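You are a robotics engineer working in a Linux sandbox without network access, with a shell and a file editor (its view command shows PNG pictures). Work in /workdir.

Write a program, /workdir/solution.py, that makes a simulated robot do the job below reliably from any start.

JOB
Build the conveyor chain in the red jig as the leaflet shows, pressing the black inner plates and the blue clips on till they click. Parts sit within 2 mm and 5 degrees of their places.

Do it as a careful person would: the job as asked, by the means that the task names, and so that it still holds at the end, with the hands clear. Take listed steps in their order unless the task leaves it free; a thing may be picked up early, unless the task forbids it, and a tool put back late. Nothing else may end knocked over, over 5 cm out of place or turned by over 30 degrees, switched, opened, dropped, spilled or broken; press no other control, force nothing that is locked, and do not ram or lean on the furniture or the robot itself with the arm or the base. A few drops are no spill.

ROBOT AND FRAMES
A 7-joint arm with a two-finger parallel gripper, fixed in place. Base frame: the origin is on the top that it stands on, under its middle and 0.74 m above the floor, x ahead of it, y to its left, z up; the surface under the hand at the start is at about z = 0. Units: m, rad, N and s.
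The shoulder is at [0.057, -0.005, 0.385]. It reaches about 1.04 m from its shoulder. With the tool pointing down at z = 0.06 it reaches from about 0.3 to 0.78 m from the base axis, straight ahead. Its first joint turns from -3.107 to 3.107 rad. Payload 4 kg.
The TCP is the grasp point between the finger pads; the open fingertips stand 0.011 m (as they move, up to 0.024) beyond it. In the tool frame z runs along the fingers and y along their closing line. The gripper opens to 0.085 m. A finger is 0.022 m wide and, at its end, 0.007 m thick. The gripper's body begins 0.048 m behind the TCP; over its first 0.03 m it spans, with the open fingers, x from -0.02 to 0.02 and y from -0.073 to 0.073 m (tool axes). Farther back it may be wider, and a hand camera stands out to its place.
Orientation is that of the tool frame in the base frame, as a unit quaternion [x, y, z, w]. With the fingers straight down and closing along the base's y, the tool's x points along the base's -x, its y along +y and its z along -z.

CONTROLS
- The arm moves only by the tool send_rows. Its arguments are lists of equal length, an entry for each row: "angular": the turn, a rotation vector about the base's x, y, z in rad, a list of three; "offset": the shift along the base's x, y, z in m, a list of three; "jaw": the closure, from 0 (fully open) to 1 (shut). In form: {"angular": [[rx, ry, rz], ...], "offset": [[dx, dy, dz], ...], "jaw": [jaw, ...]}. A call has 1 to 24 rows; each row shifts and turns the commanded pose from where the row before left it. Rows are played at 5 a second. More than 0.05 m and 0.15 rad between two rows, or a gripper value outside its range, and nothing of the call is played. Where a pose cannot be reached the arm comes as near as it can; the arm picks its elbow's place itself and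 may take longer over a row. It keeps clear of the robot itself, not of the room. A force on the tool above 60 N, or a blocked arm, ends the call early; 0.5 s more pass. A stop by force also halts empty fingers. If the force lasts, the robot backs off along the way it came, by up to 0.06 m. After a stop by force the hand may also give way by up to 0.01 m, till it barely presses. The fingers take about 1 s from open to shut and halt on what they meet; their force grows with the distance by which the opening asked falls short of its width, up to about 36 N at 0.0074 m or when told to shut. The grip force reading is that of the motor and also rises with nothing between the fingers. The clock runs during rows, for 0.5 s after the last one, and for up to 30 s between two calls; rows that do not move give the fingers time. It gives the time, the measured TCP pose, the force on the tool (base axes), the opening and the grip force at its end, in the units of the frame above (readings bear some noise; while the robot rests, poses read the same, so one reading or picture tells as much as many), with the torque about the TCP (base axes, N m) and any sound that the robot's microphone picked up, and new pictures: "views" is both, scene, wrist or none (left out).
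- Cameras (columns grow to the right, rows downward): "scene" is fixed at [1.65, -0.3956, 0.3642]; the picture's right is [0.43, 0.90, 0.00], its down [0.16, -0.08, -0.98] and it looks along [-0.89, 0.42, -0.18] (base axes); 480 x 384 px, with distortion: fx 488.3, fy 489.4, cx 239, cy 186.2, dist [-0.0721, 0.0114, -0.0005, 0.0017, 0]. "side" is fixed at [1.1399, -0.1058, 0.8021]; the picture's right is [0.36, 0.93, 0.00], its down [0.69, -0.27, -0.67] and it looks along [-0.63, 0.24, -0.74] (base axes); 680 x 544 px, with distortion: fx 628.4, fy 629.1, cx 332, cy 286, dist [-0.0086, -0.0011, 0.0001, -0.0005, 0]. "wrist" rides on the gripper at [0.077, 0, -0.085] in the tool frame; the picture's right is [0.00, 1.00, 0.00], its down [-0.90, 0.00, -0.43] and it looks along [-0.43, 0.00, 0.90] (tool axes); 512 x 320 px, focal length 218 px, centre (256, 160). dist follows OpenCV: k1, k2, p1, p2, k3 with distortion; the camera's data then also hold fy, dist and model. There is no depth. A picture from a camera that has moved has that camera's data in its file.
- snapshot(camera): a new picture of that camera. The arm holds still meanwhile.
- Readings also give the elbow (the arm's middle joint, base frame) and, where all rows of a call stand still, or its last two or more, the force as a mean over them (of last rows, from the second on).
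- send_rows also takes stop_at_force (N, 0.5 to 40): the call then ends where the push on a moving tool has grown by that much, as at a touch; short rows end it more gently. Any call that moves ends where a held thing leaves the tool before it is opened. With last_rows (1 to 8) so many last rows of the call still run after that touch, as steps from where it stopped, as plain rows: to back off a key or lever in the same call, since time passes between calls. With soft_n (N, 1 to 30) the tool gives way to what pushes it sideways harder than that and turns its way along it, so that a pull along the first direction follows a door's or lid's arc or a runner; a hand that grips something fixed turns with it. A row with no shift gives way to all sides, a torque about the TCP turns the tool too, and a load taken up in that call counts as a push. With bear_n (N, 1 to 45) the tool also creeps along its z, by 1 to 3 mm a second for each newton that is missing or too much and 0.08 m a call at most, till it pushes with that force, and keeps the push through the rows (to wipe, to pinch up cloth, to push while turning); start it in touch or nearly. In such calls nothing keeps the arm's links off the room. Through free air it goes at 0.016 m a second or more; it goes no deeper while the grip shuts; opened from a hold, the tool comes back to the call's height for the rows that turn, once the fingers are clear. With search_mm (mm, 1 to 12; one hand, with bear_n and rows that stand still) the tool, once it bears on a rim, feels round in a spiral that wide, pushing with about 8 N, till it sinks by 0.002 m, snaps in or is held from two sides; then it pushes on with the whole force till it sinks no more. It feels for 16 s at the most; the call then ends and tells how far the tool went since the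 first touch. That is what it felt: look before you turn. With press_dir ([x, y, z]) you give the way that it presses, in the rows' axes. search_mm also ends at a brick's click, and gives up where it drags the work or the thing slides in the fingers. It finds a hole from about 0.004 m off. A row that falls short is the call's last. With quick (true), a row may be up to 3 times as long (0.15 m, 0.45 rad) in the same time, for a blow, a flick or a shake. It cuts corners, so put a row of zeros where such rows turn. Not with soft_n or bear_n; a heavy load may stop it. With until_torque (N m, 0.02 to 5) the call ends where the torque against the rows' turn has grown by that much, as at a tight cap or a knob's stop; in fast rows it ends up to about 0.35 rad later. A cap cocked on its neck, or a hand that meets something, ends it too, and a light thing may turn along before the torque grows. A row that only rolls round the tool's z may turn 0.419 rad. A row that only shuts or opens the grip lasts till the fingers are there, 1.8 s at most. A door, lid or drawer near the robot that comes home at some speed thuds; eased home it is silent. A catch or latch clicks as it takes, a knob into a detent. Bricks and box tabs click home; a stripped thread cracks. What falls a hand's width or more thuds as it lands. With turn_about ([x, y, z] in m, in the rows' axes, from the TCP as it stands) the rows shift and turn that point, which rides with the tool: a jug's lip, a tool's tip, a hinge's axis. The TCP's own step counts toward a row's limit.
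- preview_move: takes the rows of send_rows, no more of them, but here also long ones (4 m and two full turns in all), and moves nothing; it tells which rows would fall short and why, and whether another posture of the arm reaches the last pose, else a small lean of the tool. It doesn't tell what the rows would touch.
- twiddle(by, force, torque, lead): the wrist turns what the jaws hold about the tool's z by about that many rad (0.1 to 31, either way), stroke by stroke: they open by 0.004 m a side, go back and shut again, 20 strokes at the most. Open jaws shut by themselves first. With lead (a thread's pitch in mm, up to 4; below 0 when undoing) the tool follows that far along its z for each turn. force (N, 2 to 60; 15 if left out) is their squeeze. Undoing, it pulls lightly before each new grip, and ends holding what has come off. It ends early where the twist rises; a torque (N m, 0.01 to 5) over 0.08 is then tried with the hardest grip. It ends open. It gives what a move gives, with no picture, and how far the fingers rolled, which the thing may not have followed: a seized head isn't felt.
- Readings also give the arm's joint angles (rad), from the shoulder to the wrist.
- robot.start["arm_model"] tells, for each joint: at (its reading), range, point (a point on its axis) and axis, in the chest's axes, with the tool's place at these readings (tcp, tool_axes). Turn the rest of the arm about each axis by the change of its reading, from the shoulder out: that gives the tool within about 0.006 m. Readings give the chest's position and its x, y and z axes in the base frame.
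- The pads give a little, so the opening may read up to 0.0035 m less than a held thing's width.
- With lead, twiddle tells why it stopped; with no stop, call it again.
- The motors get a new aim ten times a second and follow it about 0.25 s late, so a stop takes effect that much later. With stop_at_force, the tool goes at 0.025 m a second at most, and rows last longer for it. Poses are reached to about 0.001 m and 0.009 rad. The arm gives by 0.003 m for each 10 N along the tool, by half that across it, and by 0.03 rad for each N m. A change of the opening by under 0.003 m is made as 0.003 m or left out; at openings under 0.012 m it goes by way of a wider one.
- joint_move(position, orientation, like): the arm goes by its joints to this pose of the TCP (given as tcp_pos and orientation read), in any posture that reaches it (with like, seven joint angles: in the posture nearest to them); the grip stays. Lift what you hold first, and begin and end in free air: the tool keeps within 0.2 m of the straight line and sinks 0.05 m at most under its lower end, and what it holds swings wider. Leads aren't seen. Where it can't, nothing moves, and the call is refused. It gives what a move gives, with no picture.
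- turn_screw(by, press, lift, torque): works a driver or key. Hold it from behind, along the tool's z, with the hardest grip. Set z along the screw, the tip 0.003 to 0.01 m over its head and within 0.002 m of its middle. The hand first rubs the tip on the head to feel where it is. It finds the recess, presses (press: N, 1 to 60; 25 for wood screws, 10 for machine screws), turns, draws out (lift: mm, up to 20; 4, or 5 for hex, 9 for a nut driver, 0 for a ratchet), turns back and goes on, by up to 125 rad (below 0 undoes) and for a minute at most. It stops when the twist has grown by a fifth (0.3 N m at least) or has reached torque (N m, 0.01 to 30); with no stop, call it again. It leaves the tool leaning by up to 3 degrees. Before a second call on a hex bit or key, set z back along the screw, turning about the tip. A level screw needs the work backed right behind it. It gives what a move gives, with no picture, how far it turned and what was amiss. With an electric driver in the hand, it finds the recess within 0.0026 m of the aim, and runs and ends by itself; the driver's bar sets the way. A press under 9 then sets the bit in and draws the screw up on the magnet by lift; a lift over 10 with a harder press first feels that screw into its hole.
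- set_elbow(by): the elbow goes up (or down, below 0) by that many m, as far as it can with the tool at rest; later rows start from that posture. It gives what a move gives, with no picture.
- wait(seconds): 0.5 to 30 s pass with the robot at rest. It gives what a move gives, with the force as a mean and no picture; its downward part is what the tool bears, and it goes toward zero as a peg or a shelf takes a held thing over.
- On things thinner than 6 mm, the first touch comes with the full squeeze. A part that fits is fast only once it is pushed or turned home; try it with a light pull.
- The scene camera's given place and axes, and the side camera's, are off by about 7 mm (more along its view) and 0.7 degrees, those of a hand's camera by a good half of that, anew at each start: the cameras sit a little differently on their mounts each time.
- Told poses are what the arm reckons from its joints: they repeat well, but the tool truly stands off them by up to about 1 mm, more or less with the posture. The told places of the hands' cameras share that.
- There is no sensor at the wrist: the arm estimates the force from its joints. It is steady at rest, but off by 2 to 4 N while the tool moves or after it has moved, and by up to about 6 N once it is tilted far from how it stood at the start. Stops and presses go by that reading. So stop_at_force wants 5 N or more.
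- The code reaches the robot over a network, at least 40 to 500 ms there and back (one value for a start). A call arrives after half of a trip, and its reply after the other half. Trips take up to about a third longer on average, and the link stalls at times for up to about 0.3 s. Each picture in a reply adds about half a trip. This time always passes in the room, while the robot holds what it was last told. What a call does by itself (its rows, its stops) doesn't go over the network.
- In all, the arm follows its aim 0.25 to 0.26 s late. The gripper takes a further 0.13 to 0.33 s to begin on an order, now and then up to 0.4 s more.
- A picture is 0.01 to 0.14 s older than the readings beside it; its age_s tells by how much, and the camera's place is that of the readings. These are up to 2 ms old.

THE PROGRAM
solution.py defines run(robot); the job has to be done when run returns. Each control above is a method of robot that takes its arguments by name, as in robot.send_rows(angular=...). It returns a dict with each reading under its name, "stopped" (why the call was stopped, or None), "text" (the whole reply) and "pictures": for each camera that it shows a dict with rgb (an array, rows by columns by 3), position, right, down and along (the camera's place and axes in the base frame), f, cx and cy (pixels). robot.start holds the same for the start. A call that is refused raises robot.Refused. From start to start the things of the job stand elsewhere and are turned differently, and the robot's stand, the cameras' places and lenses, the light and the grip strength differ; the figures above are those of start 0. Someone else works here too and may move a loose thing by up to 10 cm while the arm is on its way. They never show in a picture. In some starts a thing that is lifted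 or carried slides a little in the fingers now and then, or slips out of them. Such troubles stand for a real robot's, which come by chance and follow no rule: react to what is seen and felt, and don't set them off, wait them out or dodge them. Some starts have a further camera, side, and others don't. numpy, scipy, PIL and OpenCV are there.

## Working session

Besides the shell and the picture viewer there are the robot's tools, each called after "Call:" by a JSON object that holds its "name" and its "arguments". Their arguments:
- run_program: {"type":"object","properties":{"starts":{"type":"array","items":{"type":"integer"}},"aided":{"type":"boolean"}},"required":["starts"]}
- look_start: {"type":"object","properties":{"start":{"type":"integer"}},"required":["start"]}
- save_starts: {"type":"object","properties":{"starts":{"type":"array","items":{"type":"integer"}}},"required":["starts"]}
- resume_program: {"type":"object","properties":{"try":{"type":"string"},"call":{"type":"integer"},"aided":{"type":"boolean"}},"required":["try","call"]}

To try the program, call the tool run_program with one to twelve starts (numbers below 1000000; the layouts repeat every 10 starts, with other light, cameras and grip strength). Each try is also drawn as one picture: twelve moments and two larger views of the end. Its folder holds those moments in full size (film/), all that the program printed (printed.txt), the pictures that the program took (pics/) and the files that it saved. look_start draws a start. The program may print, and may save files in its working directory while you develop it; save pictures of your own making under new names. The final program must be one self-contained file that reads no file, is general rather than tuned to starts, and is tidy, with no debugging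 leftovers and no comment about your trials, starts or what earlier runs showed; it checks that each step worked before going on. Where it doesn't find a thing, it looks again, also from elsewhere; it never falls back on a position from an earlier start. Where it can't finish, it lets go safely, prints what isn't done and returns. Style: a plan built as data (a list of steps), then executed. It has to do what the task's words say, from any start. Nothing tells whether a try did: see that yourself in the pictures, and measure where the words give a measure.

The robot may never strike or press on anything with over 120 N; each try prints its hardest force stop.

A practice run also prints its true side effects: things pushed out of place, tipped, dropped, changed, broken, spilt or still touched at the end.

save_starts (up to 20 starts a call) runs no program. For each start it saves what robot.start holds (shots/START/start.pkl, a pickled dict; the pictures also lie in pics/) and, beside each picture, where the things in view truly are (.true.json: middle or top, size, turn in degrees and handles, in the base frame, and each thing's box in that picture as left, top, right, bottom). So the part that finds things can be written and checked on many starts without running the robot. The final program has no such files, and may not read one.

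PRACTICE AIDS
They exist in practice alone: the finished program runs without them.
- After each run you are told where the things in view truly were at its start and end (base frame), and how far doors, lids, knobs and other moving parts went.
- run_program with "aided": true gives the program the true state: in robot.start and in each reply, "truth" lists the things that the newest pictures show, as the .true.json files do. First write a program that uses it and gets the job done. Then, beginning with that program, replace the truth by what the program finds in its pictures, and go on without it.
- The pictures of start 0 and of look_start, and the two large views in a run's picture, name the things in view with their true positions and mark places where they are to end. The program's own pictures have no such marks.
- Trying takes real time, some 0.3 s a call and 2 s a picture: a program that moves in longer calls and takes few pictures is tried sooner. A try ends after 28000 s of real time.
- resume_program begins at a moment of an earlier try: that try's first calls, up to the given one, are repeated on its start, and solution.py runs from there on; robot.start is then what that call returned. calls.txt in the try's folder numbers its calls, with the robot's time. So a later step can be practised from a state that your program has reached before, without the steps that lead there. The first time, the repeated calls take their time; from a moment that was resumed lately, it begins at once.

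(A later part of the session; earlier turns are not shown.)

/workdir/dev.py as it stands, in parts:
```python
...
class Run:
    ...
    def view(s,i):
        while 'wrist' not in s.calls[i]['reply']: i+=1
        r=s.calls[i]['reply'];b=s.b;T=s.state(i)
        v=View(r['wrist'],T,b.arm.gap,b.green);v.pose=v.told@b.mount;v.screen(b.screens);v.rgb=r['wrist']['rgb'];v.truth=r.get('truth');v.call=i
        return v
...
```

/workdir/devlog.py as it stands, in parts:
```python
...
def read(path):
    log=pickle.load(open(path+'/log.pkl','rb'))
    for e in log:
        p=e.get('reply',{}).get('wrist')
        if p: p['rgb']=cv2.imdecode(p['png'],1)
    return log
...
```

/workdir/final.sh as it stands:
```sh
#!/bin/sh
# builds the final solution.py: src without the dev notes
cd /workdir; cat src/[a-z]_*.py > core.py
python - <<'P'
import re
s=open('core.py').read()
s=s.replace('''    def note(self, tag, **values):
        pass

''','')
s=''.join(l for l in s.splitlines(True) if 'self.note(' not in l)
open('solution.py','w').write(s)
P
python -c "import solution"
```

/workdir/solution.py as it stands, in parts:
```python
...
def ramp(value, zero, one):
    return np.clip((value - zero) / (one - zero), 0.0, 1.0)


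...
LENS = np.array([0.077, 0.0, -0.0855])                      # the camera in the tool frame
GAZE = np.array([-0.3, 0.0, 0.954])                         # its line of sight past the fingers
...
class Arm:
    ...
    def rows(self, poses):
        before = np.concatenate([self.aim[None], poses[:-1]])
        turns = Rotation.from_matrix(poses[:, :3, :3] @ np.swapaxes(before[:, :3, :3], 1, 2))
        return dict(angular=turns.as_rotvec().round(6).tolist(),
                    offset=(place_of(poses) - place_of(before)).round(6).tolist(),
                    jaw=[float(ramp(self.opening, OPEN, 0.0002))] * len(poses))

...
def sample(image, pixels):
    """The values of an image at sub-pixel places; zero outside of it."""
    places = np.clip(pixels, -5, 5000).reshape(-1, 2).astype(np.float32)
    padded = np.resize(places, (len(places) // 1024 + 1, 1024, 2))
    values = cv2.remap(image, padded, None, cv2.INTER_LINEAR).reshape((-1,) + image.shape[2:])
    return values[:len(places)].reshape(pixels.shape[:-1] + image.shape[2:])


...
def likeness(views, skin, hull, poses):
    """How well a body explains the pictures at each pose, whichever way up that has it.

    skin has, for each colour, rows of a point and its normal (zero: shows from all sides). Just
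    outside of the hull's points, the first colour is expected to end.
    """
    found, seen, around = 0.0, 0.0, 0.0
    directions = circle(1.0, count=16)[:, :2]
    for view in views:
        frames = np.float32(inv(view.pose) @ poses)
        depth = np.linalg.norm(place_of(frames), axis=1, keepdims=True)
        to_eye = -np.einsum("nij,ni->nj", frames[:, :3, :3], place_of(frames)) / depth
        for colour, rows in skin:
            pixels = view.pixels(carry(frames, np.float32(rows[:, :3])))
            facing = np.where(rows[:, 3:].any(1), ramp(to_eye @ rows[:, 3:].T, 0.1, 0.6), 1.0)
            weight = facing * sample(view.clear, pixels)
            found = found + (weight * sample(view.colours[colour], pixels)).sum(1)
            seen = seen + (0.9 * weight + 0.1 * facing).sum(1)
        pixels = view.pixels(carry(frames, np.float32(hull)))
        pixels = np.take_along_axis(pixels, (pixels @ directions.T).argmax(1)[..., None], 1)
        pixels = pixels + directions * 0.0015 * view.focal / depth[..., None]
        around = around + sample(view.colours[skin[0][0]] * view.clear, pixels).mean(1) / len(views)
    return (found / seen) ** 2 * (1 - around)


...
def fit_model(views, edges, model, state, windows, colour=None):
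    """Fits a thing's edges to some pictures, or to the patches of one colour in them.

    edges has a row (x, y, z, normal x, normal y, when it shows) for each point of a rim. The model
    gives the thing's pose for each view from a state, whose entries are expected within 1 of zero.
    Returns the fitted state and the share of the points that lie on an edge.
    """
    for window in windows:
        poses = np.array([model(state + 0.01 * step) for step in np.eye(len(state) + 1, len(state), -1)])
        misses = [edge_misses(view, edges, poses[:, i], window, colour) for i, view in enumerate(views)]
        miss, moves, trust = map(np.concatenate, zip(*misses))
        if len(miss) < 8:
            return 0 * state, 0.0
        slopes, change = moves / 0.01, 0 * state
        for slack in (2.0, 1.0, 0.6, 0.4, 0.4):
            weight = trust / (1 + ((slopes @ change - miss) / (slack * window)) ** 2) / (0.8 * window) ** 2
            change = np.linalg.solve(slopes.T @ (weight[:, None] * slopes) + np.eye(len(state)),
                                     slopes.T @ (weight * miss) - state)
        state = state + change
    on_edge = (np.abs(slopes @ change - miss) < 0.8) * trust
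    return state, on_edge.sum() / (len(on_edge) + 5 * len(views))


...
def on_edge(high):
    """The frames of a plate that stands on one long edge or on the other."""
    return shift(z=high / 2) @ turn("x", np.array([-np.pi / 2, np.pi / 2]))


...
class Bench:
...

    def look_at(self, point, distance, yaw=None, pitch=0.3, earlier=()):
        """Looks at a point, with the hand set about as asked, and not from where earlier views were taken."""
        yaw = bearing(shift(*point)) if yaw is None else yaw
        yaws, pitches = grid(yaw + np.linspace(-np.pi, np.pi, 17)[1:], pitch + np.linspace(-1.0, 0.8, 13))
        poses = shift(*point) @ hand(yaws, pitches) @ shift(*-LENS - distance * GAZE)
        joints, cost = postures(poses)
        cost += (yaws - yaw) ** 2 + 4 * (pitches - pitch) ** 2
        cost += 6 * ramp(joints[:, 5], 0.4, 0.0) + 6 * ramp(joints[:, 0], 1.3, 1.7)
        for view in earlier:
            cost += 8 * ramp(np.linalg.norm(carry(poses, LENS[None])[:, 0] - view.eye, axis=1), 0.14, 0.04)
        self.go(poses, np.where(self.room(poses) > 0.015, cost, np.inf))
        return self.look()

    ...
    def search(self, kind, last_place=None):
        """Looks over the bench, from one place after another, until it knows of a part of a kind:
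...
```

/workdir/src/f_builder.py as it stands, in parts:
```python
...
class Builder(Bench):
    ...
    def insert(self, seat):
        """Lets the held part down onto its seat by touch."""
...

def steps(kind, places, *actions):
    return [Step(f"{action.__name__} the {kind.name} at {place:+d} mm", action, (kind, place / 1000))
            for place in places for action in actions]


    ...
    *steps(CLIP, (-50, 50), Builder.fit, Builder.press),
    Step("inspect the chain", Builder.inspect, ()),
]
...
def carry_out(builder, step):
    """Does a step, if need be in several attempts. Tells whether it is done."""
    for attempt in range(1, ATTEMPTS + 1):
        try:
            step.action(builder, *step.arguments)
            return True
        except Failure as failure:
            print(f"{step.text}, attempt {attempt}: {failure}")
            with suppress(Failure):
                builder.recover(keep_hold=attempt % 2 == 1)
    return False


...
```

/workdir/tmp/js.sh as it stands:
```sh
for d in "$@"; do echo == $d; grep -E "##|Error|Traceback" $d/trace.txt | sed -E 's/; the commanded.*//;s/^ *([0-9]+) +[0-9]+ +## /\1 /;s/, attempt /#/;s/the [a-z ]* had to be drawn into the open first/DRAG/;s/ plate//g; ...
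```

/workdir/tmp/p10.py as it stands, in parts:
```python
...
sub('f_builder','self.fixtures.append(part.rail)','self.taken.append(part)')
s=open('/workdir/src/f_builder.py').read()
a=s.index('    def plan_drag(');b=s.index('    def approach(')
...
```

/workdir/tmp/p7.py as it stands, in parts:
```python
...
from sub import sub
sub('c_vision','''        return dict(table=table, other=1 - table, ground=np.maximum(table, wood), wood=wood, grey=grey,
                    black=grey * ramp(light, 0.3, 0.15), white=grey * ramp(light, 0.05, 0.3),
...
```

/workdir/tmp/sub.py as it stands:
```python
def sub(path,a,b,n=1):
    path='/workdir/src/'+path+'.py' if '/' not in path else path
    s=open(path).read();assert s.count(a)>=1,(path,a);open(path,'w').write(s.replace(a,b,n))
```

```bash
cd /workdir; python - <<'E'
import sys,re; sys.path.insert(0,'tmp')
from sub import sub
sub('c_vision','''            facing = np.where(rows[:, 3:].any(1), ramp(to_eye @ rows[:, 3:].T, 0.1, 0.6), 1.0)
            weight = facing * sample(view.clear, pixels)
''','''            shown = np.where(rows[:, 3:].any(1), ramp(to_eye @ rows[:, 3:].T, 0.1, 0.6), 1.0)
            weight = shown * sample(view.clear, pixels)
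''')
sub('c_vision','0.1 * facing).sum(1)','0.1 * shown).sum(1)')
sub('c_vision','''    on_edge = (np.abs(slopes @ change - miss) < 0.8) * trust
    return state, on_edge.sum() / (len(on_edge) + 5 * len(views))''','''    hits = (np.abs(slopes @ change - miss) < 0.8) * trust
    return state, hits.sum() / (len(hits) + 5 * len(views))''')
sub('e_bench','def look_at(self, point, distance,','def look_at(self, point, standoff,')
sub('e_bench','-LENS - distance * GAZE','-LENS - standoff * GAZE')
s=open('src/f_builder.py').read();s=s.replace('def steps(','def steps_for(').replace('*steps(','*steps_for(');open('src/f_builder.py','w').write(s)
E
./final.sh; python tmp/lint.py; ./build.sh tail_dev.py
cat > tmp/ok.py <<'E'
"usage: ok.py DIRS: troubles in traces"
import sys,re
for d in sys.argv[1:]:
    L=open(d+'/trace.txt').read().splitlines()
    P=[re.sub(r'^ *(\d+) +\d+ +## ',r'\1 ',l) for l in L if '##' in l or 'Error' in l]
    P=[re.sub(r'; the commanded.*|stopped in row \d+: |the | mm| plate','',p).replace(', attempt ','#').replace('had to be drawn into open first','DRAG')[:75] for p in P]
    ins=[l for l in L[[i for i,l in enumerate(L) if 'inspect the chain' in l][0]:] if 'placed' in l] if any('inspect the chain' in l for l in L) else []
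    print('==',d[5:],'end',L[-1].split()[:2],'inspect',[re.search(r'score=(\S+) ok=(\w)',l).group(1,2) for l in ins]);P and print('   '+' | '.join(P))
E
```

```text
unused top ['run']
unused attrs set()
```

Call:
{"name": "run_program", "arguments": {"starts": [100,101,102,103,104,105,106,107,108,109,113,118], "aided": true}}

```text
start 100: the program ran to its end; ended at 859 s after 364 calls; force stops 0; side effects: none; picture: runs/040_start100/film.png
truly, at the start (base frame, m): pin link middle [0.414, 0.047, 0.02], turned 176.0 degrees; outer plate middle [0.166, 0.126, 0.02], turned -1.0 degrees; pin link middle [0.715, 0.018, 0.02], turned -107.0 degrees; outer plate middle [0.169, 0.236, 0.02], turned -1.0 degrees; bush link middle [0.747, 0.313, 0.012], turned 0.0 degrees; bush link middle [0.787, 0.109, 0.012], turned 100.0 degrees; bush link middle [0.886, 0.21, 0.012], turned 41.0 degrees; nylon roller middle [0.395, 0.27, 0.008], turned -117.0 degrees; nylon roller middle [0.346, 0.341, 0.008], turned -15.0 degrees; nylon roller middle [0.642, 0.228, 0.008], turned -166.0 degrees; nylon roller middle [0.723, 0.249, 0.008], turned -95.0 degrees; nylon roller middle [0.549, 0.299, 0.008], turned 109.0 degrees; nylon roller middle [0.589, 0.372, 0.008], turned -138.0 degrees; push-on clip middle [0.168, 0.181, 0.019], turned -1.0 degrees; push-on clip middle [0.17, 0.291, 0.019], turned -1.0 degrees; inner plate middle [0.272, 0.124, 0.02], turned -1.0 degrees
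truly, at the end (base frame, m): pin link middle [0.45, 0.185, 0.032], turned 0.0 degrees; outer plate middle [0.55, 0.185, 0.043], turned 180.0 degrees; pin link middle [0.55, 0.185, 0.032], turned 0.0 degrees; outer plate middle [0.451, 0.185, 0.043], turned 0.0 degrees; bush link middle [0.5, 0.185, 0.028], turned 180.0 degrees; bush link middle [0.4, 0.185, 0.028], turned -180.0 degrees; bush link middle [0.6, 0.185, 0.028], turned -180.0 degrees; nylon roller middle [0.376, 0.185, 0.028], turned 70.0 degrees; nylon roller middle [0.475, 0.185, 0.028], turned -69.0 degrees; nylon roller middle [0.625, 0.185, 0.028], turned -132.0 degrees; nylon roller middle [0.575, 0.185, 0.028], turned -122.0 degrees; nylon roller middle [0.425, 0.185, 0.028], turned 54.0 degrees; nylon roller middle [0.525, 0.185, 0.028], turned 177.0 degrees; push-on clip middle [0.55, 0.185, 0.047], turned 180.0 degrees; push-on clip middle [0.45, 0.185, 0.047], turned 0.0 degrees; inner plate middle [0.6, 0.185, 0.039], turned 0.0 degrees
real time 988 s, calls 437

start 101: the program ran to its end; ended at 1438 s after 539 calls; force stops 0; side effects: none; picture: runs/040_start101/film.png
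truly, at the start (base frame, m): pin link middle [0.127, -0.264, 0.02], turned -176.0 degrees; outer plate middle [0.842, -0.129, 0.02], turned -174.0 degrees; pin link middle [0.417, -0.313, 0.02], turned -168.0 degrees; outer plate middle [0.853, -0.238, 0.02], turned -174.0 degrees; bush link middle [0.2, -0.247, 0.012], turned -82.0 degrees; bush link middle [0.479, -0.077, 0.012], turned 81.0 degrees; bush link middle [0.265, -0.245, 0.012], turned 123.0 degrees; nylon roller middle [0.627, -0.052, 0.008], turned 38.0 degrees; nylon roller middle [0.242, -0.161, 0.008], turned 127.0 degrees; nylon roller middle [0.567, -0.342, 0.008], turned 33.0 degrees; nylon roller middle [0.386, -0.076, 0.008], turned 100.0 degrees; nylon roller middle [0.352, 0.017, 0.008], turned 55.0 degrees; nylon roller middle [0.577, -0.093, 0.008], turned -155.0 degrees; push-on clip middle [0.847, -0.183, 0.019], turned -174.0 degrees; push-on clip middle [0.858, -0.293, 0.019], turned -174.0 degrees; inner plate middle [0.736, -0.139, 0.02], turned -174.0 degrees
truly, at the end (base frame, m): pin link middle [0.55, -0.185, 0.032], turned -180.0 degrees; outer plate middle [0.45, -0.186, 0.043], turned 180.0 degrees; pin link middle [0.45, -0.185, 0.032], turned 0.0 degrees; outer plate middle [0.55, -0.185, 0.043], turned -180.0 degrees; bush link middle [0.6, -0.185, 0.028], turned 0.0 degrees; bush link middle [0.4, -0.186, 0.028], turned 0.0 degrees; bush link middle [0.5, -0.186, 0.028], turned -180.0 degrees; nylon roller middle [0.526, -0.185, 0.028], turned -44.0 degrees; nylon roller middle [0.626, -0.185, 0.028], turned 121.0 degrees; nylon roller middle [0.476, -0.186, 0.028], turned -71.0 degrees; nylon roller middle [0.375, -0.185, 0.028], turned 15.0 degrees; nylon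 roller middle [0.575, -0.186, 0.028], turned 46.0 degrees; nylon roller middle [0.425, -0.186, 0.028], turned -162.0 degrees; push-on clip middle [0.45, -0.185, 0.047], turned 180.0 degrees; push-on clip middle [0.55, -0.185, 0.047], turned 0.0 degrees; inner plate middle [0.4, -0.186, 0.039], turned 180.0 degrees
real time 1458 s, calls 624

start 102: the program ran to its end; ended at 868 s after 391 calls; force stops 0; side effects: none; picture: runs/040_start102/film.png
truly, at the start (base frame, m): pin link middle [0.818, 0.119, 0.02], turned 171.0 degrees; outer plate middle [0.088, 0.246, 0.02], turned -11.0 degrees; pin link middle [0.503, 0.402, 0.02], turned 117.0 degrees; outer plate middle [0.109, 0.354, 0.02], turned -11.0 degrees; bush link middle [0.852, 0.275, 0.012], turned -147.0 degrees; bush link middle [0.718, 0.215, 0.012], turned 29.0 degrees; bush link middle [0.698, 0.307, 0.012], turned 51.0 degrees; nylon roller middle [0.531, 0.169, 0.008], turned 13.0 degrees; nylon roller middle [0.339, 0.096, 0.008], turned 134.0 degrees; nylon roller middle [0.496, 0.313, 0.008], turned -98.0 degrees; nylon roller middle [0.576, 0.084, 0.008], turned 100.0 degrees; nylon roller middle [0.466, 0.055, 0.008], turned 55.0 degrees; nylon roller middle [0.703, 0.055, 0.008], turned 96.0 degrees; push-on clip middle [0.098, 0.3, 0.019], turned -11.0 degrees; push-on clip middle [0.119, 0.408, 0.019], turned -11.0 degrees; inner plate middle [0.192, 0.226, 0.02], turned -11.0 degrees
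truly, at the end (base frame, m): pin link middle [0.5, 0.235, 0.032], turned -180.0 degrees; outer plate middle [0.501, 0.235, 0.043], turned 0.0 degrees; pin link middle [0.4, 0.235, 0.032], turned 0.0 degrees; outer plate middle [0.4, 0.235, 0.043], turned 0.0 degrees; bush link middle [0.55, 0.235, 0.028], turned -180.0 degrees; bush link middle [0.45, 0.235, 0.028], turned 180.0 degrees; bush link middle [0.35, 0.235, 0.028], turned 0.0 degrees; nylon roller middle [0.425, 0.235, 0.028], turned 126.0 degrees; nylon roller middle [0.325, 0.235, 0.028], turned -163.0 degrees; nylon roller middle [0.375, 0.235, 0.028], turned 167.0 degrees; nylon roller middle [0.525, 0.235, 0.028], turned 98.0 degrees; nylon roller middle [0.475, 0.235, 0.028], turned 61.0 degrees; nylon roller middle [0.575, 0.235, 0.028], turned 94.0 degrees; push-on clip middle [0.5, 0.235, 0.047], turned 0.0 degrees; push-on clip middle [0.4, 0.235, 0.047], turned 0.0 degrees; inner plate middle [0.55, 0.235, 0.039], turned 0.0 degrees
real time 1018 s, calls 472

start 103: the program ran to its end; ended at 1314 s after 552 calls; force stops 0; side effects: none; picture: runs/040_start103/film.png
truly, at the start (base frame, m): pin link middle [0.59, 0.324, 0.02], turned -102.0 degrees; outer plate middle [0.025, 0.25, 0.02], turned -13.0 degrees; pin link middle [0.675, 0.146, 0.02], turned -94.0 degrees; outer plate middle [0.05, 0.357, 0.02], turned -13.0 degrees; bush link middle [0.747, 0.046, 0.012], turned -28.0 degrees; bush link middle [0.413, 0.355, 0.012], turned -149.0 degrees; bush link middle [0.751, 0.137, 0.012], turned 144.0 degrees; nylon roller middle [0.324, 0.304, 0.008], turned -5.0 degrees; nylon roller middle [0.434, 0.289, 0.008], turned -68.0 degrees; nylon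 roller middle [0.258, 0.039, 0.008], turned -105.0 degrees; nylon roller middle [0.504, 0.304, 0.008], turned -144.0 degrees; nylon roller middle [0.698, 0.264, 0.008], turned -26.0 degrees; nylon roller middle [0.794, 0.255, 0.008], turned -5.0 degrees; push-on clip middle [0.038, 0.303, 0.019], turned -13.0 degrees; push-on clip middle [0.063, 0.41, 0.019], turned -13.0 degrees; inner plate middle [0.128, 0.225, 0.02], turned -13.0 degrees
truly, at the end (base frame, m): pin link middle [0.35, 0.235, 0.032], turned -180.0 degrees; outer plate middle [0.45, 0.235, 0.043], turned 180.0 degrees; pin link middle [0.45, 0.235, 0.032], turned 0.0 degrees; outer plate middle [0.35, 0.235, 0.043], turned 0.0 degrees; bush link middle [0.5, 0.235, 0.028], turned 0.0 degrees; bush link middle [0.3, 0.235, 0.028], turned 0.0 degrees; bush link middle [0.4, 0.235, 0.028], turned -180.0 degrees; nylon roller middle [0.275, 0.235, 0.028], turned -144.0 degrees; nylon roller middle [0.375, 0.235, 0.028], turned -44.0 degrees; nylon roller middle [0.475, 0.235, 0.028], turned -63.0 degrees; nylon roller middle [0.325, 0.235, 0.028], turned -145.0 degrees; nylon roller middle [0.525, 0.235, 0.028], turned -20.0 degrees; nylon roller middle [0.425, 0.235, 0.028], turned -73.0 degrees; push-on clip middle [0.45, 0.235, 0.047], turned 0.0 degrees; push-on clip middle [0.35, 0.235, 0.047], turned 0.0 degrees; inner plate middle [0.5, 0.235, 0.039], turned 180.0 degrees
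real time 1327 s, calls 634

start 104: the program ran to its end; ended at 914 s after 369 calls; force stops 0; side effects: none; picture: runs/040_start104/film.png
truly, at the start (base frame, m): pin link middle [0.771, -0.415, 0.02], turned -135.0 degrees; outer plate middle [0.266, 0.121, 0.02], turned -58.0 degrees; pin link middle [0.686, -0.214, 0.02], turned 130.0 degrees; outer plate middle [0.359, 0.179, 0.02], turned -58.0 degrees; bush link middle [0.494, -0.032, 0.012], turned 137.0 degrees; bush link middle [0.669, -0.301, 0.012], turned -17.0 degrees; bush link middle [0.711, -0.129, 0.012], turned 34.0 degrees; nylon roller middle [0.535, 0.071, 0.008], turned 152.0 degrees; nylon roller middle [0.659, -0.042, 0.008], turned -45.0 degrees; nylon roller middle [0.595, -0.144, 0.008], turned -54.0 degrees; nylon roller middle [0.407, -0.211, 0.008], turned -142.0 degrees; nylon roller middle [0.57, -0.337, 0.008], turned 8.0 degrees; nylon roller middle [0.554, -0.098, 0.008], turned -48.0 degrees; push-on clip middle [0.312, 0.15, 0.019], turned -58.0 degrees; push-on clip middle [0.406, 0.208, 0.019], turned -58.0 degrees; inner plate middle [0.322, 0.031, 0.02], turned -58.0 degrees
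truly, at the end (base frame, m): pin link middle [0.52, -0.187, 0.032], turned 135.0 degrees; outer plate middle [0.52, -0.187, 0.043], turned 135.0 degrees; pin link middle [0.449, -0.116, 0.032], turned -45.0 degrees; outer plate middle [0.449, -0.117, 0.043], turned -45.0 degrees; bush link middle [0.414, -0.081, 0.028], turned 135.0 degrees; bush link middle [0.555, -0.222, 0.028], turned -45.0 degrees; bush link middle [0.485, -0.152, 0.028], turned -45.0 degrees; nylon roller middle [0.573, -0.24, 0.028], turned 92.0 degrees; nylon roller middle [0.538, -0.205, 0.028], turned -143.0 degrees; nylon roller middle [0.467, -0.134, 0.028], turned -88.0 degrees; nylon roller middle [0.396, -0.063, 0.028], turned 11.0 degrees; nylon roller middle [0.502, -0.169, 0.028], turned 84.0 degrees; nylon roller middle [0.432, -0.099, 0.028], turned 158.0 degrees; push-on clip middle [0.52, -0.187, 0.047], turned -45.0 degrees; push-on clip middle [0.449, -0.116, 0.047], turned -45.0 degrees; inner plate middle [0.555, -0.222, 0.039], turned -45.0 degrees
real time 1112 s, calls 451

start 105: the program ran to its end; ended at 776 s after 356 calls; force stops 0; side effects: none; picture: runs/040_start105/film.png
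truly, at the start (base frame, m): pin link middle [0.709, -0.294, 0.02], turned -67.0 degrees; outer plate middle [0.263, 0.11, 0.02], turned -45.0 degrees; pin link middle [0.644, -0.503, 0.02], turned -112.0 degrees; outer plate middle [0.34, 0.188, 0.02], turned -45.0 degrees; bush link middle [0.803, -0.193, 0.012], turned -75.0 degrees; bush link middle [0.393, -0.23, 0.012], turned -116.0 degrees; bush link middle [0.62, -0.342, 0.012], turned -91.0 degrees; nylon roller middle [0.455, 0.307, 0.008], turned -85.0 degrees; nylon roller middle [0.625, -0.159, 0.008], turned -62.0 degrees; nylon roller middle [0.447, 0.031, 0.008], turned -104.0 degrees; nylon roller middle [0.332, -0.196, 0.008], turned 44.0 degrees; nylon roller middle [0.505, -0.018, 0.008], turned -82.0 degrees; nylon roller middle [0.522, -0.094, 0.008], turned -111.0 degrees; push-on clip middle [0.302, 0.149, 0.019], turned -45.0 degrees; push-on clip middle [0.379, 0.227, 0.019], turned -45.0 degrees; inner plate middle [0.338, 0.036, 0.02], turned -45.0 degrees
truly, at the end (base frame, m): pin link middle [0.449, -0.117, 0.032], turned 135.0 degrees; outer plate middle [0.52, -0.188, 0.043], turned 135.0 degrees; pin link middle [0.52, -0.188, 0.032], turned -45.0 degrees; outer plate middle [0.449, -0.117, 0.043], turned -45.0 degrees; bush link middle [0.555, -0.223, 0.028], turned 135.0 degrees; bush link middle [0.414, -0.081, 0.028], turned -45.0 degrees; bush link middle [0.484, -0.152, 0.028], turned -45.0 degrees; nylon roller middle [0.538, -0.205, 0.028], turned 180.0 degrees; nylon roller middle [0.502, -0.17, 0.028], turned -149.0 degrees; nylon roller middle [0.573, -0.241, 0.028], turned -162.0 degrees; nylon roller middle [0.467, -0.134, 0.028], turned 137.0 degrees; nylon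 roller middle [0.396, -0.064, 0.028], turned -139.0 degrees; nylon roller middle [0.431, -0.099, 0.028], turned -111.0 degrees; push-on clip middle [0.52, -0.188, 0.047], turned -45.0 degrees; push-on clip middle [0.449, -0.117, 0.047], turned -45.0 degrees; inner plate middle [0.414, -0.081, 0.039], turned -45.0 degrees
real time 912 s, calls 437

start 106: the program ran to its end; ended at 808 s after 350 calls; force stops 0; side effects: none; picture: runs/040_start106/film.png
truly, at the start (base frame, m): pin link middle [0.765, 0.096, 0.02], turned -52.0 degrees; outer plate middle [0.172, 0.202, 0.02], turned 11.0 degrees; pin link middle [0.83, 0.222, 0.02], turned -5.0 degrees; outer plate middle [0.152, 0.31, 0.02], turned 11.0 degrees; bush link middle [0.76, 0.43, 0.012], turned -88.0 degrees; bush link middle [0.503, 0.334, 0.012], turned -170.0 degrees; bush link middle [0.623, 0.061, 0.012], turned 84.0 degrees; nylon roller middle [0.494, 0.068, 0.008], turned -113.0 degrees; nylon roller middle [0.71, 0.178, 0.008], turned 58.0 degrees; nylon roller middle [0.379, 0.337, 0.008], turned -149.0 degrees; nylon roller middle [0.416, 0.08, 0.008], turned -8.0 degrees; nylon roller middle [0.546, 0.268, 0.008], turned 0.0 degrees; nylon roller middle [0.619, 0.373, 0.008], turned 117.0 degrees; push-on clip middle [0.162, 0.256, 0.019], turned 11.0 degrees; push-on clip middle [0.141, 0.364, 0.019], turned 11.0 degrees; inner plate middle [0.277, 0.222, 0.02], turned 11.0 degrees
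truly, at the end (base frame, m): pin link middle [0.45, 0.185, 0.032], turned 0.0 degrees; outer plate middle [0.55, 0.185, 0.043], turned 0.0 degrees; pin link middle [0.55, 0.185, 0.032], turned 180.0 degrees; outer plate middle [0.45, 0.185, 0.043], turned 0.0 degrees; bush link middle [0.6, 0.185, 0.028], turned 180.0 degrees; bush link middle [0.4, 0.185, 0.028], turned -180.0 degrees; bush link middle [0.5, 0.185, 0.028], turned 180.0 degrees; nylon roller middle [0.425, 0.185, 0.028], turned -110.0 degrees; nylon roller middle [0.525, 0.185, 0.028], turned 130.0 degrees; nylon roller middle [0.626, 0.185, 0.028], turned 150.0 degrees; nylon roller middle [0.375, 0.185, 0.028], turned 118.0 degrees; nylon roller middle [0.475, 0.185, 0.028], turned -87.0 degrees; nylon roller middle [0.575, 0.185, 0.028], turned 33.0 degrees; push-on clip middle [0.55, 0.185, 0.047], turned 0.0 degrees; push-on clip middle [0.45, 0.185, 0.047], turned 0.0 degrees; inner plate middle [0.4, 0.185, 0.039], turned -180.0 degrees
real time 900 s, calls 424

start 107: the program ran to its end; ended at 745 s after 344 calls; force stops 0; side effects: none; picture: runs/040_start107/film.png
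truly, at the start (base frame, m): pin link middle [0.759, 0.258, 0.02], turned 46.0 degrees; outer plate middle [0.148, 0.244, 0.02], turned -19.0 degrees; pin link middle [0.847, 0.387, 0.02], turned 58.0 degrees; outer plate middle [0.184, 0.348, 0.02], turned -19.0 degrees; bush link middle [0.628, 0.313, 0.012], turned -176.0 degrees; bush link middle [0.729, 0.067, 0.012], turned -72.0 degrees; bush link middle [0.524, 0.035, 0.012], turned -103.0 degrees; nylon roller middle [0.445, 0.348, 0.008], turned 123.0 degrees; nylon roller middle [0.533, 0.444, 0.008], turned 51.0 degrees; nylon roller middle [0.533, 0.311, 0.008], turned -139.0 degrees; nylon roller middle [0.355, 0.125, 0.008], turned 12.0 degrees; nylon roller middle [0.668, 0.435, 0.008], turned -20.0 degrees; nylon roller middle [0.539, 0.136, 0.008], turned 120.0 degrees; push-on clip middle [0.166, 0.296, 0.019], turned -19.0 degrees; push-on clip middle [0.203, 0.4, 0.019], turned -19.0 degrees; inner plate middle [0.248, 0.209, 0.02], turned -19.0 degrees
truly, at the end (base frame, m): pin link middle [0.45, 0.235, 0.032], turned 0.0 degrees; outer plate middle [0.55, 0.235, 0.043], turned 180.0 degrees; pin link middle [0.55, 0.235, 0.032], turned -180.0 degrees; outer plate middle [0.45, 0.235, 0.043], turned 0.0 degrees; bush link middle [0.4, 0.235, 0.028], turned 0.0 degrees; bush link middle [0.6, 0.235, 0.028], turned 0.0 degrees; bush link middle [0.5, 0.235, 0.028], turned 0.0 degrees; nylon roller middle [0.425, 0.235, 0.028], turned 4.0 degrees; nylon roller middle [0.575, 0.236, 0.028], turned -34.0 degrees; nylon roller middle [0.475, 0.235, 0.028], turned -161.0 degrees; nylon roller middle [0.375, 0.235, 0.028], turned 13.0 degrees; nylon roller middle [0.625, 0.235, 0.028],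 turned -56.0 degrees; nylon roller middle [0.525, 0.235, 0.028], turned -173.0 degrees; push-on clip middle [0.55, 0.235, 0.047], turned 0.0 degrees; push-on clip middle [0.45, 0.235, 0.047], turned 0.0 degrees; inner plate middle [0.6, 0.235, 0.039], turned 0.0 degrees
real time 838 s, calls 417

start 108: the program ran to its end; ended at 854 s after 418 calls; force stops 0; side effects: none; picture: runs/040_start108/film.png
truly, at the start (base frame, m): pin link middle [0.763, 0.265, 0.02], turned 55.0 degrees; outer plate middle [-0.004, 0.234, 0.02], turned -2.0 degrees; pin link middle [0.649, 0.213, 0.02], turned 89.0 degrees; outer plate middle [-0.001, 0.344, 0.02], turned -2.0 degrees; bush link middle [0.4, 0.159, 0.012], turned -32.0 degrees; bush link middle [0.657, 0.357, 0.012], turned -98.0 degrees; bush link middle [0.447, 0.353, 0.012], turned 160.0 degrees; nylon roller middle [0.204, 0.438, 0.008], turned 52.0 degrees; nylon roller middle [0.234, 0.331, 0.008], turned -52.0 degrees; nylon roller middle [0.287, 0.092, 0.008], turned -83.0 degrees; nylon roller middle [0.13, 0.064, 0.008], turned -101.0 degrees; nylon roller middle [0.565, 0.315, 0.008], turned -62.0 degrees; nylon roller middle [0.471, 0.023, 0.008], turned -165.0 degrees; push-on clip middle [-0.003, 0.289, 0.019], turned -2.0 degrees; push-on clip middle [0.001, 0.399, 0.019], turned -2.0 degrees; inner plate middle [0.101, 0.23, 0.02], turned -2.0 degrees
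truly, at the end (base frame, m): pin link middle [0.4, 0.235, 0.032], turned 0.0 degrees; outer plate middle [0.4, 0.235, 0.043], turned 180.0 degrees; pin link middle [0.3, 0.235, 0.032], turned 180.0 degrees; outer plate middle [0.3, 0.235, 0.043], turned 0.0 degrees; bush link middle [0.25, 0.235, 0.028], turned 0.0 degrees; bush link middle [0.45, 0.235, 0.028], turned -180.0 degrees; bush link middle [0.35, 0.235, 0.028], turned 0.0 degrees; nylon roller middle [0.325, 0.235, 0.028], turned -29.0 degrees; nylon roller middle [0.225, 0.235, 0.028], turned -76.0 degrees; nylon roller middle [0.275, 0.234, 0.028], turned -45.0 degrees; nylon roller middle [0.475, 0.235, 0.028], turned 125.0 degrees; nylon roller middle [0.375, 0.235, 0.028], turned -89.0 degrees; nylon roller middle [0.425, 0.235, 0.028], turned -112.0 degrees; push-on clip middle [0.4, 0.235, 0.047], turned 0.0 degrees; push-on clip middle [0.3, 0.235, 0.047], turned 0.0 degrees; inner plate middle [0.45, 0.235, 0.039], turned -180.0 degrees
real time 917 s, calls 490

start 109: the program ran to its end; ended at 709 s after 327 calls; force stops 0; side effects: none; picture: runs/040_start109/film.png
truly, at the start (base frame, m): pin link middle [0.8, 0.035, 0.02], turned 112.0 degrees; outer plate middle [0.171, 0.226, 0.02], turned 8.0 degrees; pin link middle [0.713, 0.174, 0.02], turned 40.0 degrees; outer plate middle [0.156, 0.335, 0.02], turned 8.0 degrees; bush link middle [0.481, 0.066, 0.012], turned 164.0 degrees; bush link middle [0.588, 0.364, 0.012], turned -170.0 degrees; bush link middle [0.765, 0.271, 0.012], turned 117.0 degrees; nylon roller middle [0.561, 0.166, 0.008], turned -32.0 degrees; nylon roller middle [0.408, 0.076, 0.008], turned -154.0 degrees; nylon roller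 middle [0.502, 0.158, 0.008], turned 149.0 degrees; nylon roller middle [0.84, 0.18, 0.008], turned -143.0 degrees; nylon roller middle [0.447, 0.122, 0.008], turned 61.0 degrees; nylon roller middle [0.614, 0.436, 0.008], turned 78.0 degrees; push-on clip middle [0.163, 0.28, 0.019], turned 8.0 degrees; push-on clip middle [0.148, 0.389, 0.019], turned 8.0 degrees; inner plate middle [0.276, 0.24, 0.02], turned 8.0 degrees
truly, at the end (base frame, m): pin link middle [0.55, 0.235, 0.032], turned 180.0 degrees; outer plate middle [0.55, 0.235, 0.043], turned 0.0 degrees; pin link middle [0.45, 0.235, 0.032], turned 179.0 degrees; outer plate middle [0.45, 0.235, 0.043], turned 0.0 degrees; bush link middle [0.4, 0.235, 0.028], turned -180.0 degrees; bush link middle [0.5, 0.235, 0.028], turned 0.0 degrees; bush link middle [0.6, 0.235, 0.028], turned 0.0 degrees; nylon roller middle [0.475, 0.234, 0.028], turned -32.0 degrees; nylon roller middle [0.525, 0.235, 0.028], turned -148.0 degrees; nylon roller middle [0.426, 0.235, 0.028], turned 157.0 degrees; nylon roller middle [0.625, 0.235, 0.028], turned -104.0 degrees; nylon roller middle [0.376, 0.235, 0.028], turned 120.0 degrees; nylon roller middle [0.575, 0.235, 0.028], turned -23.0 degrees; push-on clip middle [0.55, 0.235, 0.047], turned 0.0 degrees; push-on clip middle [0.45, 0.235, 0.047], turned 0.0 degrees; inner plate middle [0.4, 0.235, 0.039], turned -180.0 degrees
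real time 845 s, calls 398

start 113: the program ran to its end; ended at 823 s after 367 calls; force stops 0; side effects: none; picture: runs/040_start113/film.png
truly, at the start (base frame, m): pin link middle [0.59, 0.324, 0.02], turned -102.0 degrees; outer plate middle [0.025, 0.25, 0.02], turned -13.0 degrees; pin link middle [0.675, 0.146, 0.02], turned -94.0 degrees; outer plate middle [0.05, 0.357, 0.02], turned -13.0 degrees; bush link middle [0.747, 0.046, 0.012], turned -28.0 degrees; bush link middle [0.413, 0.355, 0.012], turned -149.0 degrees; bush link middle [0.751, 0.137, 0.012], turned 144.0 degrees; nylon roller middle [0.324, 0.304, 0.008], turned -5.0 degrees; nylon roller middle [0.434, 0.289, 0.008], turned -68.0 degrees; nylon roller middle [0.258, 0.039, 0.008], turned -105.0 degrees; nylon roller middle [0.504, 0.304, 0.008], turned -144.0 degrees; nylon roller middle [0.698, 0.264, 0.008], turned -26.0 degrees; nylon roller middle [0.794, 0.255, 0.008], turned -5.0 degrees; push-on clip middle [0.038, 0.303, 0.019], turned -13.0 degrees; push-on clip middle [0.063, 0.41, 0.019], turned -13.0 degrees; inner plate middle [0.128, 0.225, 0.02], turned -13.0 degrees
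truly, at the end (base frame, m): pin link middle [0.35, 0.235, 0.032], turned 180.0 degrees; outer plate middle [0.45, 0.235, 0.043], turned -180.0 degrees; pin link middle [0.45, 0.235, 0.032], turned 0.0 degrees; outer plate middle [0.35, 0.235, 0.043], turned 0.0 degrees; bush link middle [0.5, 0.235, 0.028], turned 0.0 degrees; bush link middle [0.3, 0.235, 0.028], turned 0.0 degrees; bush link middle [0.4, 0.235, 0.028], turned -180.0 degrees; nylon roller middle [0.275, 0.235, 0.028], turned -148.0 degrees; nylon roller middle [0.325, 0.235, 0.028], turned -40.0 degrees; nylon roller middle [0.525, 0.236, 0.028], turned -64.0 degrees; nylon roller middle [0.375, 0.235, 0.028], turned -141.0 degrees; nylon roller middle [0.425, 0.235, 0.028], turned -47.0 degrees; nylon roller middle [0.475, 0.235, 0.028], turned -30.0 degrees; push-on clip middle [0.45, 0.235, 0.047], turned 0.0 degrees; push-on clip middle [0.35, 0.235, 0.047], turned 0.0 degrees; inner plate middle [0.5, 0.235, 0.039], turned -180.0 degrees
real time 895 s, calls 438

start 118: the program ran to its end; ended at 883 s after 431 calls; force stops 0; side effects: none; picture: runs/040_start118/film.png
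truly, at the start (base frame, m): pin link middle [0.763, 0.265, 0.02], turned 55.0 degrees; outer plate middle [-0.004, 0.234, 0.02], turned -2.0 degrees; pin link middle [0.649, 0.213, 0.02], turned 89.0 degrees; outer plate middle [-0.001, 0.344, 0.02], turned -2.0 degrees; bush link middle [0.4, 0.159, 0.012], turned -32.0 degrees; bush link middle [0.657, 0.357, 0.012], turned -98.0 degrees; bush link middle [0.447, 0.353, 0.012], turned 160.0 degrees; nylon roller middle [0.204, 0.438, 0.008], turned 52.0 degrees; nylon roller middle [0.234, 0.331, 0.008], turned -52.0 degrees; nylon roller middle [0.287, 0.092, 0.008], turned -83.0 degrees; nylon roller middle [0.13, 0.064, 0.008], turned -101.0 degrees; nylon roller middle [0.565, 0.315, 0.008], turned -62.0 degrees; nylon roller middle [0.471, 0.023, 0.008], turned -165.0 degrees; push-on clip middle [-0.003, 0.289, 0.019], turned -2.0 degrees; push-on clip middle [0.001, 0.399, 0.019], turned -2.0 degrees; inner plate middle [0.101, 0.23, 0.02], turned -2.0 degrees
truly, at the end (base frame, m): pin link middle [0.4, 0.235, 0.032], turned 0.0 degrees; outer plate middle [0.4, 0.235, 0.043], turned -180.0 degrees; pin link middle [0.3, 0.235, 0.032], turned -180.0 degrees; outer plate middle [0.3, 0.235, 0.043], turned 0.0 degrees; bush link middle [0.25, 0.235, 0.028], turned 0.0 degrees; bush link middle [0.45, 0.235, 0.028], turned 180.0 degrees; bush link middle [0.35, 0.235, 0.028], turned 0.0 degrees; nylon roller middle [0.325, 0.235, 0.028], turned -30.0 degrees; nylon roller middle [0.225, 0.235, 0.028], turned -82.0 degrees; nylon roller middle [0.275, 0.235, 0.028], turned -44.0 degrees; nylon roller middle [0.476, 0.235, 0.028], turned 139.0 degrees; nylon roller middle [0.375, 0.235, 0.028],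 turned -83.0 degrees; nylon roller middle [0.425, 0.235, 0.028], turned -94.0 degrees; push-on clip middle [0.4, 0.235, 0.047], turned 0.0 degrees; push-on clip middle [0.3, 0.235, 0.047], turned 0.0 degrees; inner plate middle [0.45, 0.235, 0.039], turned 0.0 degrees
real time 934 s, calls 484
```

```bash
cd /workdir; python tmp/ok.py runs/040_*; cp -r src tmp/src_run040
```

```text
== 040_start100 end ['363', '856'] inspect [('0.70', 'T'), ('0.64', 'T')]
== 040_start101 end ['538', '1436'] inspect [('0.82', 'T'), ('0.76', 'T')]
   30 fit pin link at -50#1: held thing left tool | 43 fit pin link at -50#2: held thing left tool | 72 fit pin link at +50#1: held thing left tool | 199 fit roller at -25#1: held thing left tool | 413 fit clip at +50#1: held thing left tool | 427 fit clip at +50#2: clip DRAG | 442 fit clip at +50#3: clip DRAG | 498 press clip at +50#1: clip did not snap, and has been turned over
== 040_start102 end ['390', '866'] inspect [('0.68', 'T'), ('0.71', 'T')]
   297 fit outer at +50#1: outer is not seen in its place
== 040_start103 end ['551', '1311'] inspect [('0.61', 'T'), ('0.62', 'T')]
   157 fit roller at +25#1: held thing left tool | 173 fit roller at +25#2: held thing left tool | 261 fit roller at +125#1: held thing left tool | 380 fit outer at -50#1: held thing left tool
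== 040_start104 end ['368', '911'] inspect [('0.63', 'T'), ('0.61', 'T')]
   241 fit inner at +100#1: inner does not go down onto its seat | 248 fit inner at +100#2: inner does not go down onto its seat
== 040_start105 end ['355', '774'] inspect [('0.69', 'T'), ('0.79', 'T')]
   160 fit roller at +25#1: roller does not go down onto its seat
== 040_start106 end ['349', '805'] inspect [('0.72', 'T'), ('0.75', 'T')]
== 040_start107 end ['343', '743'] inspect [('0.71', 'T'), ('0.66', 'T')]
== 040_start108 end ['416', '851'] inspect [('0.69', 'T'), ('0.76', 'T')]
== 040_start109 end ['326', '707'] inspect [('0.72', 'T'), ('0.80', 'T')]
== 040_start113 end ['366', '821'] inspect [('0.64', 'T'), ('0.62', 'T')]
== 040_start118 end ['413', '880'] inspect [('0.45', 'T'), ('0.64', 'T')]
```

View /workdir/runs/040_start101/film.png

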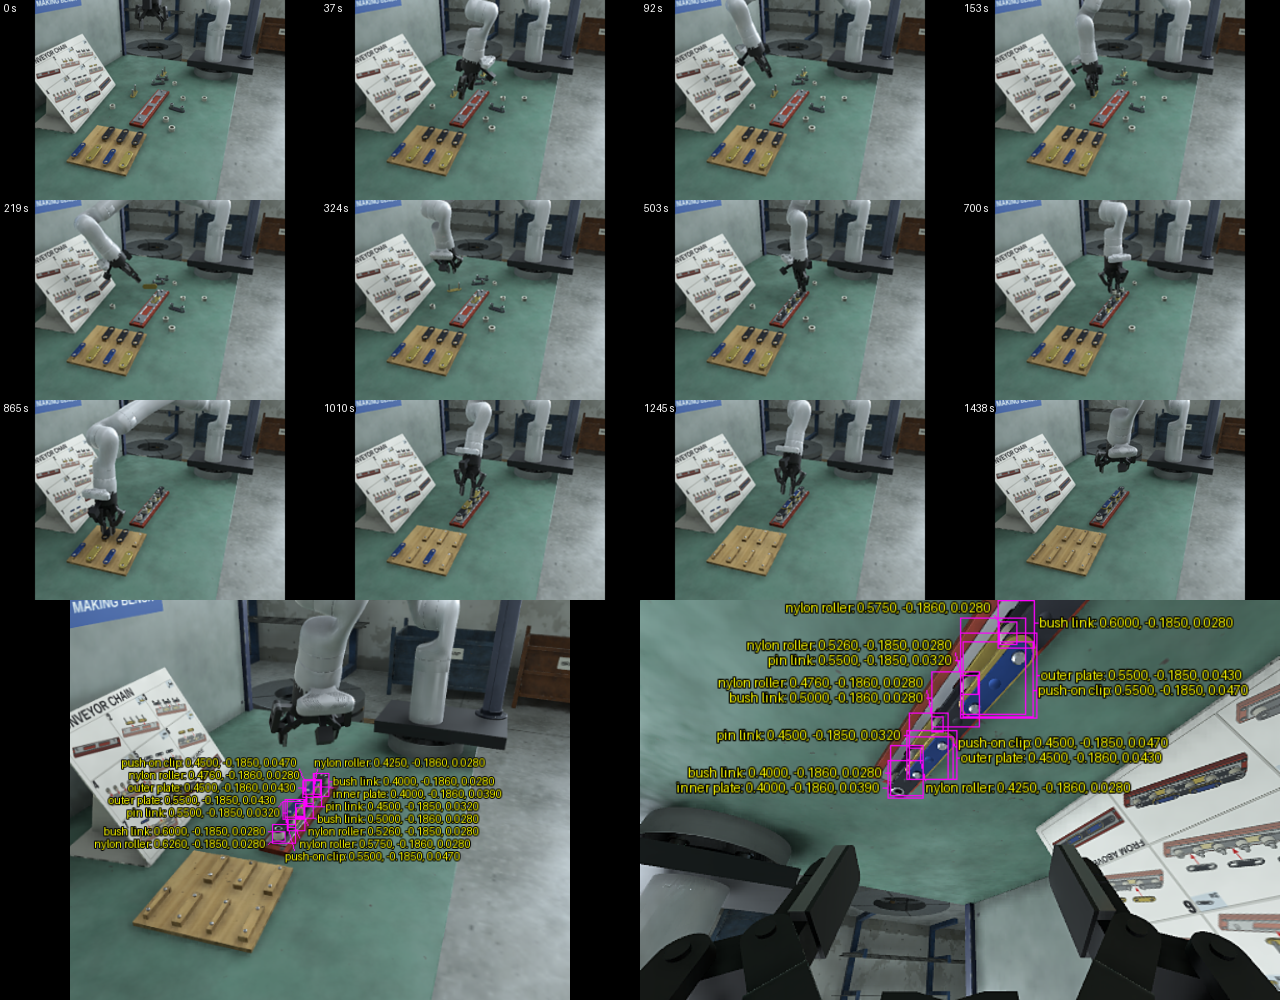

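```bash
cd /workdir; sed -n '/fit the outer plate at +50 mm$/,/fit the clip at -50 mm$/p' runs/040_start102/trace.txt | cut -c1-200; echo; sed -n '/fit the inner plate at +100 mm$/,/fit the outer plate at -50 mm$/p' runs/040_start104/trace.txt | cut -c1-260; echo; sed -n '/fit the roller at +25 mm$/,/fit the roller at +75 mm$/p' runs/040_start105/trace.txt | cut -c1-260; cat tmp/stats.py | head -30
```

```text
275   630 fit the outer plate at +50 mm
280   640  grasp at [0.088, 0.25, 0.018] cost 9.3 grip 4 pitch -0.4 direct 1 q=[1.4, 0.8, -0.1, 2.0, 0.1, 0.7, -0.1] ideal=[1.4, 0.8, 0.0, 2.0, -0.0, 0.7, -0.0]
290   660    inhand kind=outer plate best=0 score=0.43 first=0.43 d=[0.3, 1.5, 0.2, -4.1, 2.2, -5.3]
292   665    touch miss=[0.2, 1.2, 9.2, 4.1, -4.5, -3.1]
293   666    touch2 miss=[-0.1, 1.8, 6.7, 7.2, -2.0, -1.1]
294   683    search miss=[-0.7, 1.6, 6.2, -5.9, -5.3, 35.7] text=chest axes: [[1.0, 0.0, 0.0001], [0.0, 1.0, 0.0], [-0.0001, 0.0, 1.0]]
297   688    placed d=[-0.2, 0.6, 0.2, 0.0, 0.0, -15.9] score=0.13 ok=False pins=True
297   688  ## fit the outer plate at +50 mm, attempt 1: the outer plate is not seen in its place
305   705    fallen kind=outer plate place=[50.0, -0.0, 42.3] score=0.58 at=[23.3, 44.8, -0.1] tilt=0.00 true=1.2mm,0
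306   714  grasp at [0.472, 0.281, 0.0] cost 13.1 grip 4 pitch 0.0 direct 1 q=[0.4, 0.9, -0.2, 1.7, 0.4, 0.6, 0.7] ideal=[0.6, 0.9, -0.0, 1.7, 0.0, 0.6, 1.0]
313   731    inhand kind=outer plate best=0 score=0.79 first=0.79 d=[0.3, 0.1, -0.1, 21.1, -1.0, 4.4]
315   736    touch miss=[0.7, -0.0, 1.8, -1.5, 1.7, 0.2]
316   737    touch2 miss=[0.8, 0.0, 1.5, 1.3, 1.7, 0.2]
319   742    placed d=[0.2, -0.2, 0.9, 0.0, 0.0, 5.0] score=0.70 ok=True pins=True
319   742 fit the clip at -50 mm

229   551 fit the inner plate at +100 mm
231   556  grasp at [0.322, 0.031, 0.018] cost 0.8 grip 0 pitch -0.3 direct 1 q=[-0.1, 0.7, 0.1, 2.3, -0.6, 0.5, -0.2] ideal=[-0.2, 0.7, -0.0, 2.3, -0.5, 0.4, -0.3]
237   571    inhand kind=inner plate best=0 score=0.87 first=0.87 d=[0.3, 0.2, 0.3, 2.8, -9.6, 6.5]
239   576    touch miss=[0.1, 0.3, 3.1, -2.6, 3.7, 2.1]
240   578    touch2 miss=[-0.1, -0.0, 3.2, 0.3, -1.9, -1.9]
241   596    search miss=[1.5, 0.2, 2.7, -30.6, 25.8, -18.5] text=chest axes: [[1.0, 0.0, 0.0002], [0.0, 1.0, -0.0001], [-0.0002, 0.0001, 1.0]]
241   596  ## fit the inner plate at +100 mm, attempt 1: the inner plate does not go down onto its seat
244   601    inhand kind=inner plate best=0 score=0.89 first=0.89 d=[-1.7, -0.4, -0.5, 3.7, -11.4, 8.3]
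246   606    touch miss=[-0.2, -0.1, 2.3, -3.3, 0.9, 0.8]
247   608    touch2 miss=[-0.6, -0.2, 2.0, -5.9, 2.0, 0.5]
248   616    search miss=[-0.3, 1.2, 2.1, -10.1, 14.0, 11.5] text=stopped in row 2: it sank and bears again, or is held from two sides; the commanded pose is now the measured one
248   616  ## fit the inner plate at +100 mm, attempt 2: the inner plate does not go down onto its seat
253   630  put aside
261   650    fallen kind=inner plate place=[80.0, 110.0, 1.9] score=0.86 at=[78.7, 109.9, -0.1] tilt=0.00 true=0.6mm,0
262   660  grasp at [0.618, -0.13, 0.0] cost 0.2 grip 0 pitch 0.0 direct 1 q=[-0.1, 1.0, 0.2, 1.4, -0.3, 0.8, -0.4] ideal=[-0.2, 1.0, -0.0, 1.4, -0.0, 0.8, -0.6]
268   674    inhand kind=inner plate best=0 score=0.91 first=0.91 d=[0.2, 0.0, 0.1, -0.5, 2.3, -1.0]
270   679    touch miss=[0.6, 0.9, 1.4, -1.5, -0.3, -1.1]
273   684    placed d=[-0.2, 0.4, 0.3, 0.0, 0.0, 0.8] score=0.84 ok=True pins=True
273   684 press the inner plate at +100 mm
276   692    press touch miss=[0.3, 0.3, -0.6, 2.6, 1.1, -0.5]
280   696    press force=[-9.2, 3.6, 25.5] miss=[0.2, 0.1, 0.9] heard=snap
282   700 fit the outer plate at -50 mm

148   353 fit the roller at +25 mm
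150   357  grasp at [0.624, -0.158, -0.0] cost 0.0 grip 0 pitch 0.0 direct 1 q=[-0.5, 1.1, -0.4, 1.3, 0.5, 0.9, -0.1] ideal=[-0.3, 1.0, -0.0, 1.3, -0.0, 0.8, 0.2]
156   371    inhand kind=roller best=0 score=0.85 first=0.85 d=[-0.2, -0.2, -0.0, -1.2, 10.5, 0.0]
158   375    touch miss=[0.5, -0.3, 20.8, -0.3, -0.0, -1.1]
159   376    touch2 miss=[0.5, 0.1, 19.9, -0.3, -0.0, -1.1]
160   381    search miss=[-0.1, -0.5, 9.7, 12.4, -9.9, -1.1] text=stopped in row 2: it sank and bears again, or is held from two sides; the commanded pose is now the measured one
160   381  ## fit the roller at +25 mm, attempt 1: the roller does not go down onto its seat
163   386    inhand kind=roller best=0 score=0.50 first=0.50 d=[-0.3, 0.2, -0.2, -1.3, 3.8, -0.0]
165   391    touch miss=[-0.2, 0.5, 11.4, 5.4, 5.2, 5.8]
166   393    touch2 miss=[-0.2, 0.8, 0.2, 2.5, -6.1, 7.1]
169   397    placed d=[0.3, -0.3, 0.5, 0.0, 0.0, -0.0] score=0.61 ok=True pins=True
169   397 fit the roller at +75 mm
import sys,pickle;sys.path.insert(0,'/workdir')
from dev import *
from collections import defaultdict
S=defaultdict(lambda:defaultdict(list))
for d in sorted(sum((glob.glob(a) for a in sys.argv[1:]),[])):
    k=None;c=-1
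    for e in pickle.load(open(d+'/log.pkl','rb')):
        if 'reply' in e: c+=1;continue
        t=e['tag']
        if t=='inhand':
            k=e['kind'];S[k]['hand'].append(e['d']*1000);S[k]['sc'].append(e['score'])
            if e['best'] or (abs(e['d'])>np.array([1.8,1.8,1.2,35,35,50])/1000).any() and k!='roller' or abs(e['d'][:3]).max()>.0018: print(d[5:],c,k,'inhand',(e['d']*1000).round(1),e['best'],round(e['first'],2),round(e['score'],2))
        if t in('touch','touch2','search'): S[k][t].append(e['miss']*1000)
        if t=='placed': S[k]['placed'].append([e['score'],np.hypot(*e['d'][:2])*1000,e['d'][2]*1000,e['ok']])
        if t=='press': S[k]['press'].append([e['force'][2],e['miss'][2]*1000])
np.set_printoptions(precision=1)
for k,s in S.items():
    h=np.array(s['hand']);p=np.array(s['placed'],float)
    print(k,len(h),'hand',h.mean(0),h.std(0),'min %.2f'%min(s['sc']),'touch2',len(s['touch2']),'search',len(s['search']),'placed min %.2f xy max %.1f z %.1f..%.1f'%(p[:,0].min(),p[:,1].max(),p[:,2].min(),p[:,2].max()))
    if s['press']: print('   press',np.min(s['press'],0),np.max(s['press'],0))
    if s['search']: print('   search z',np.array(s['search'])[:,2])
```

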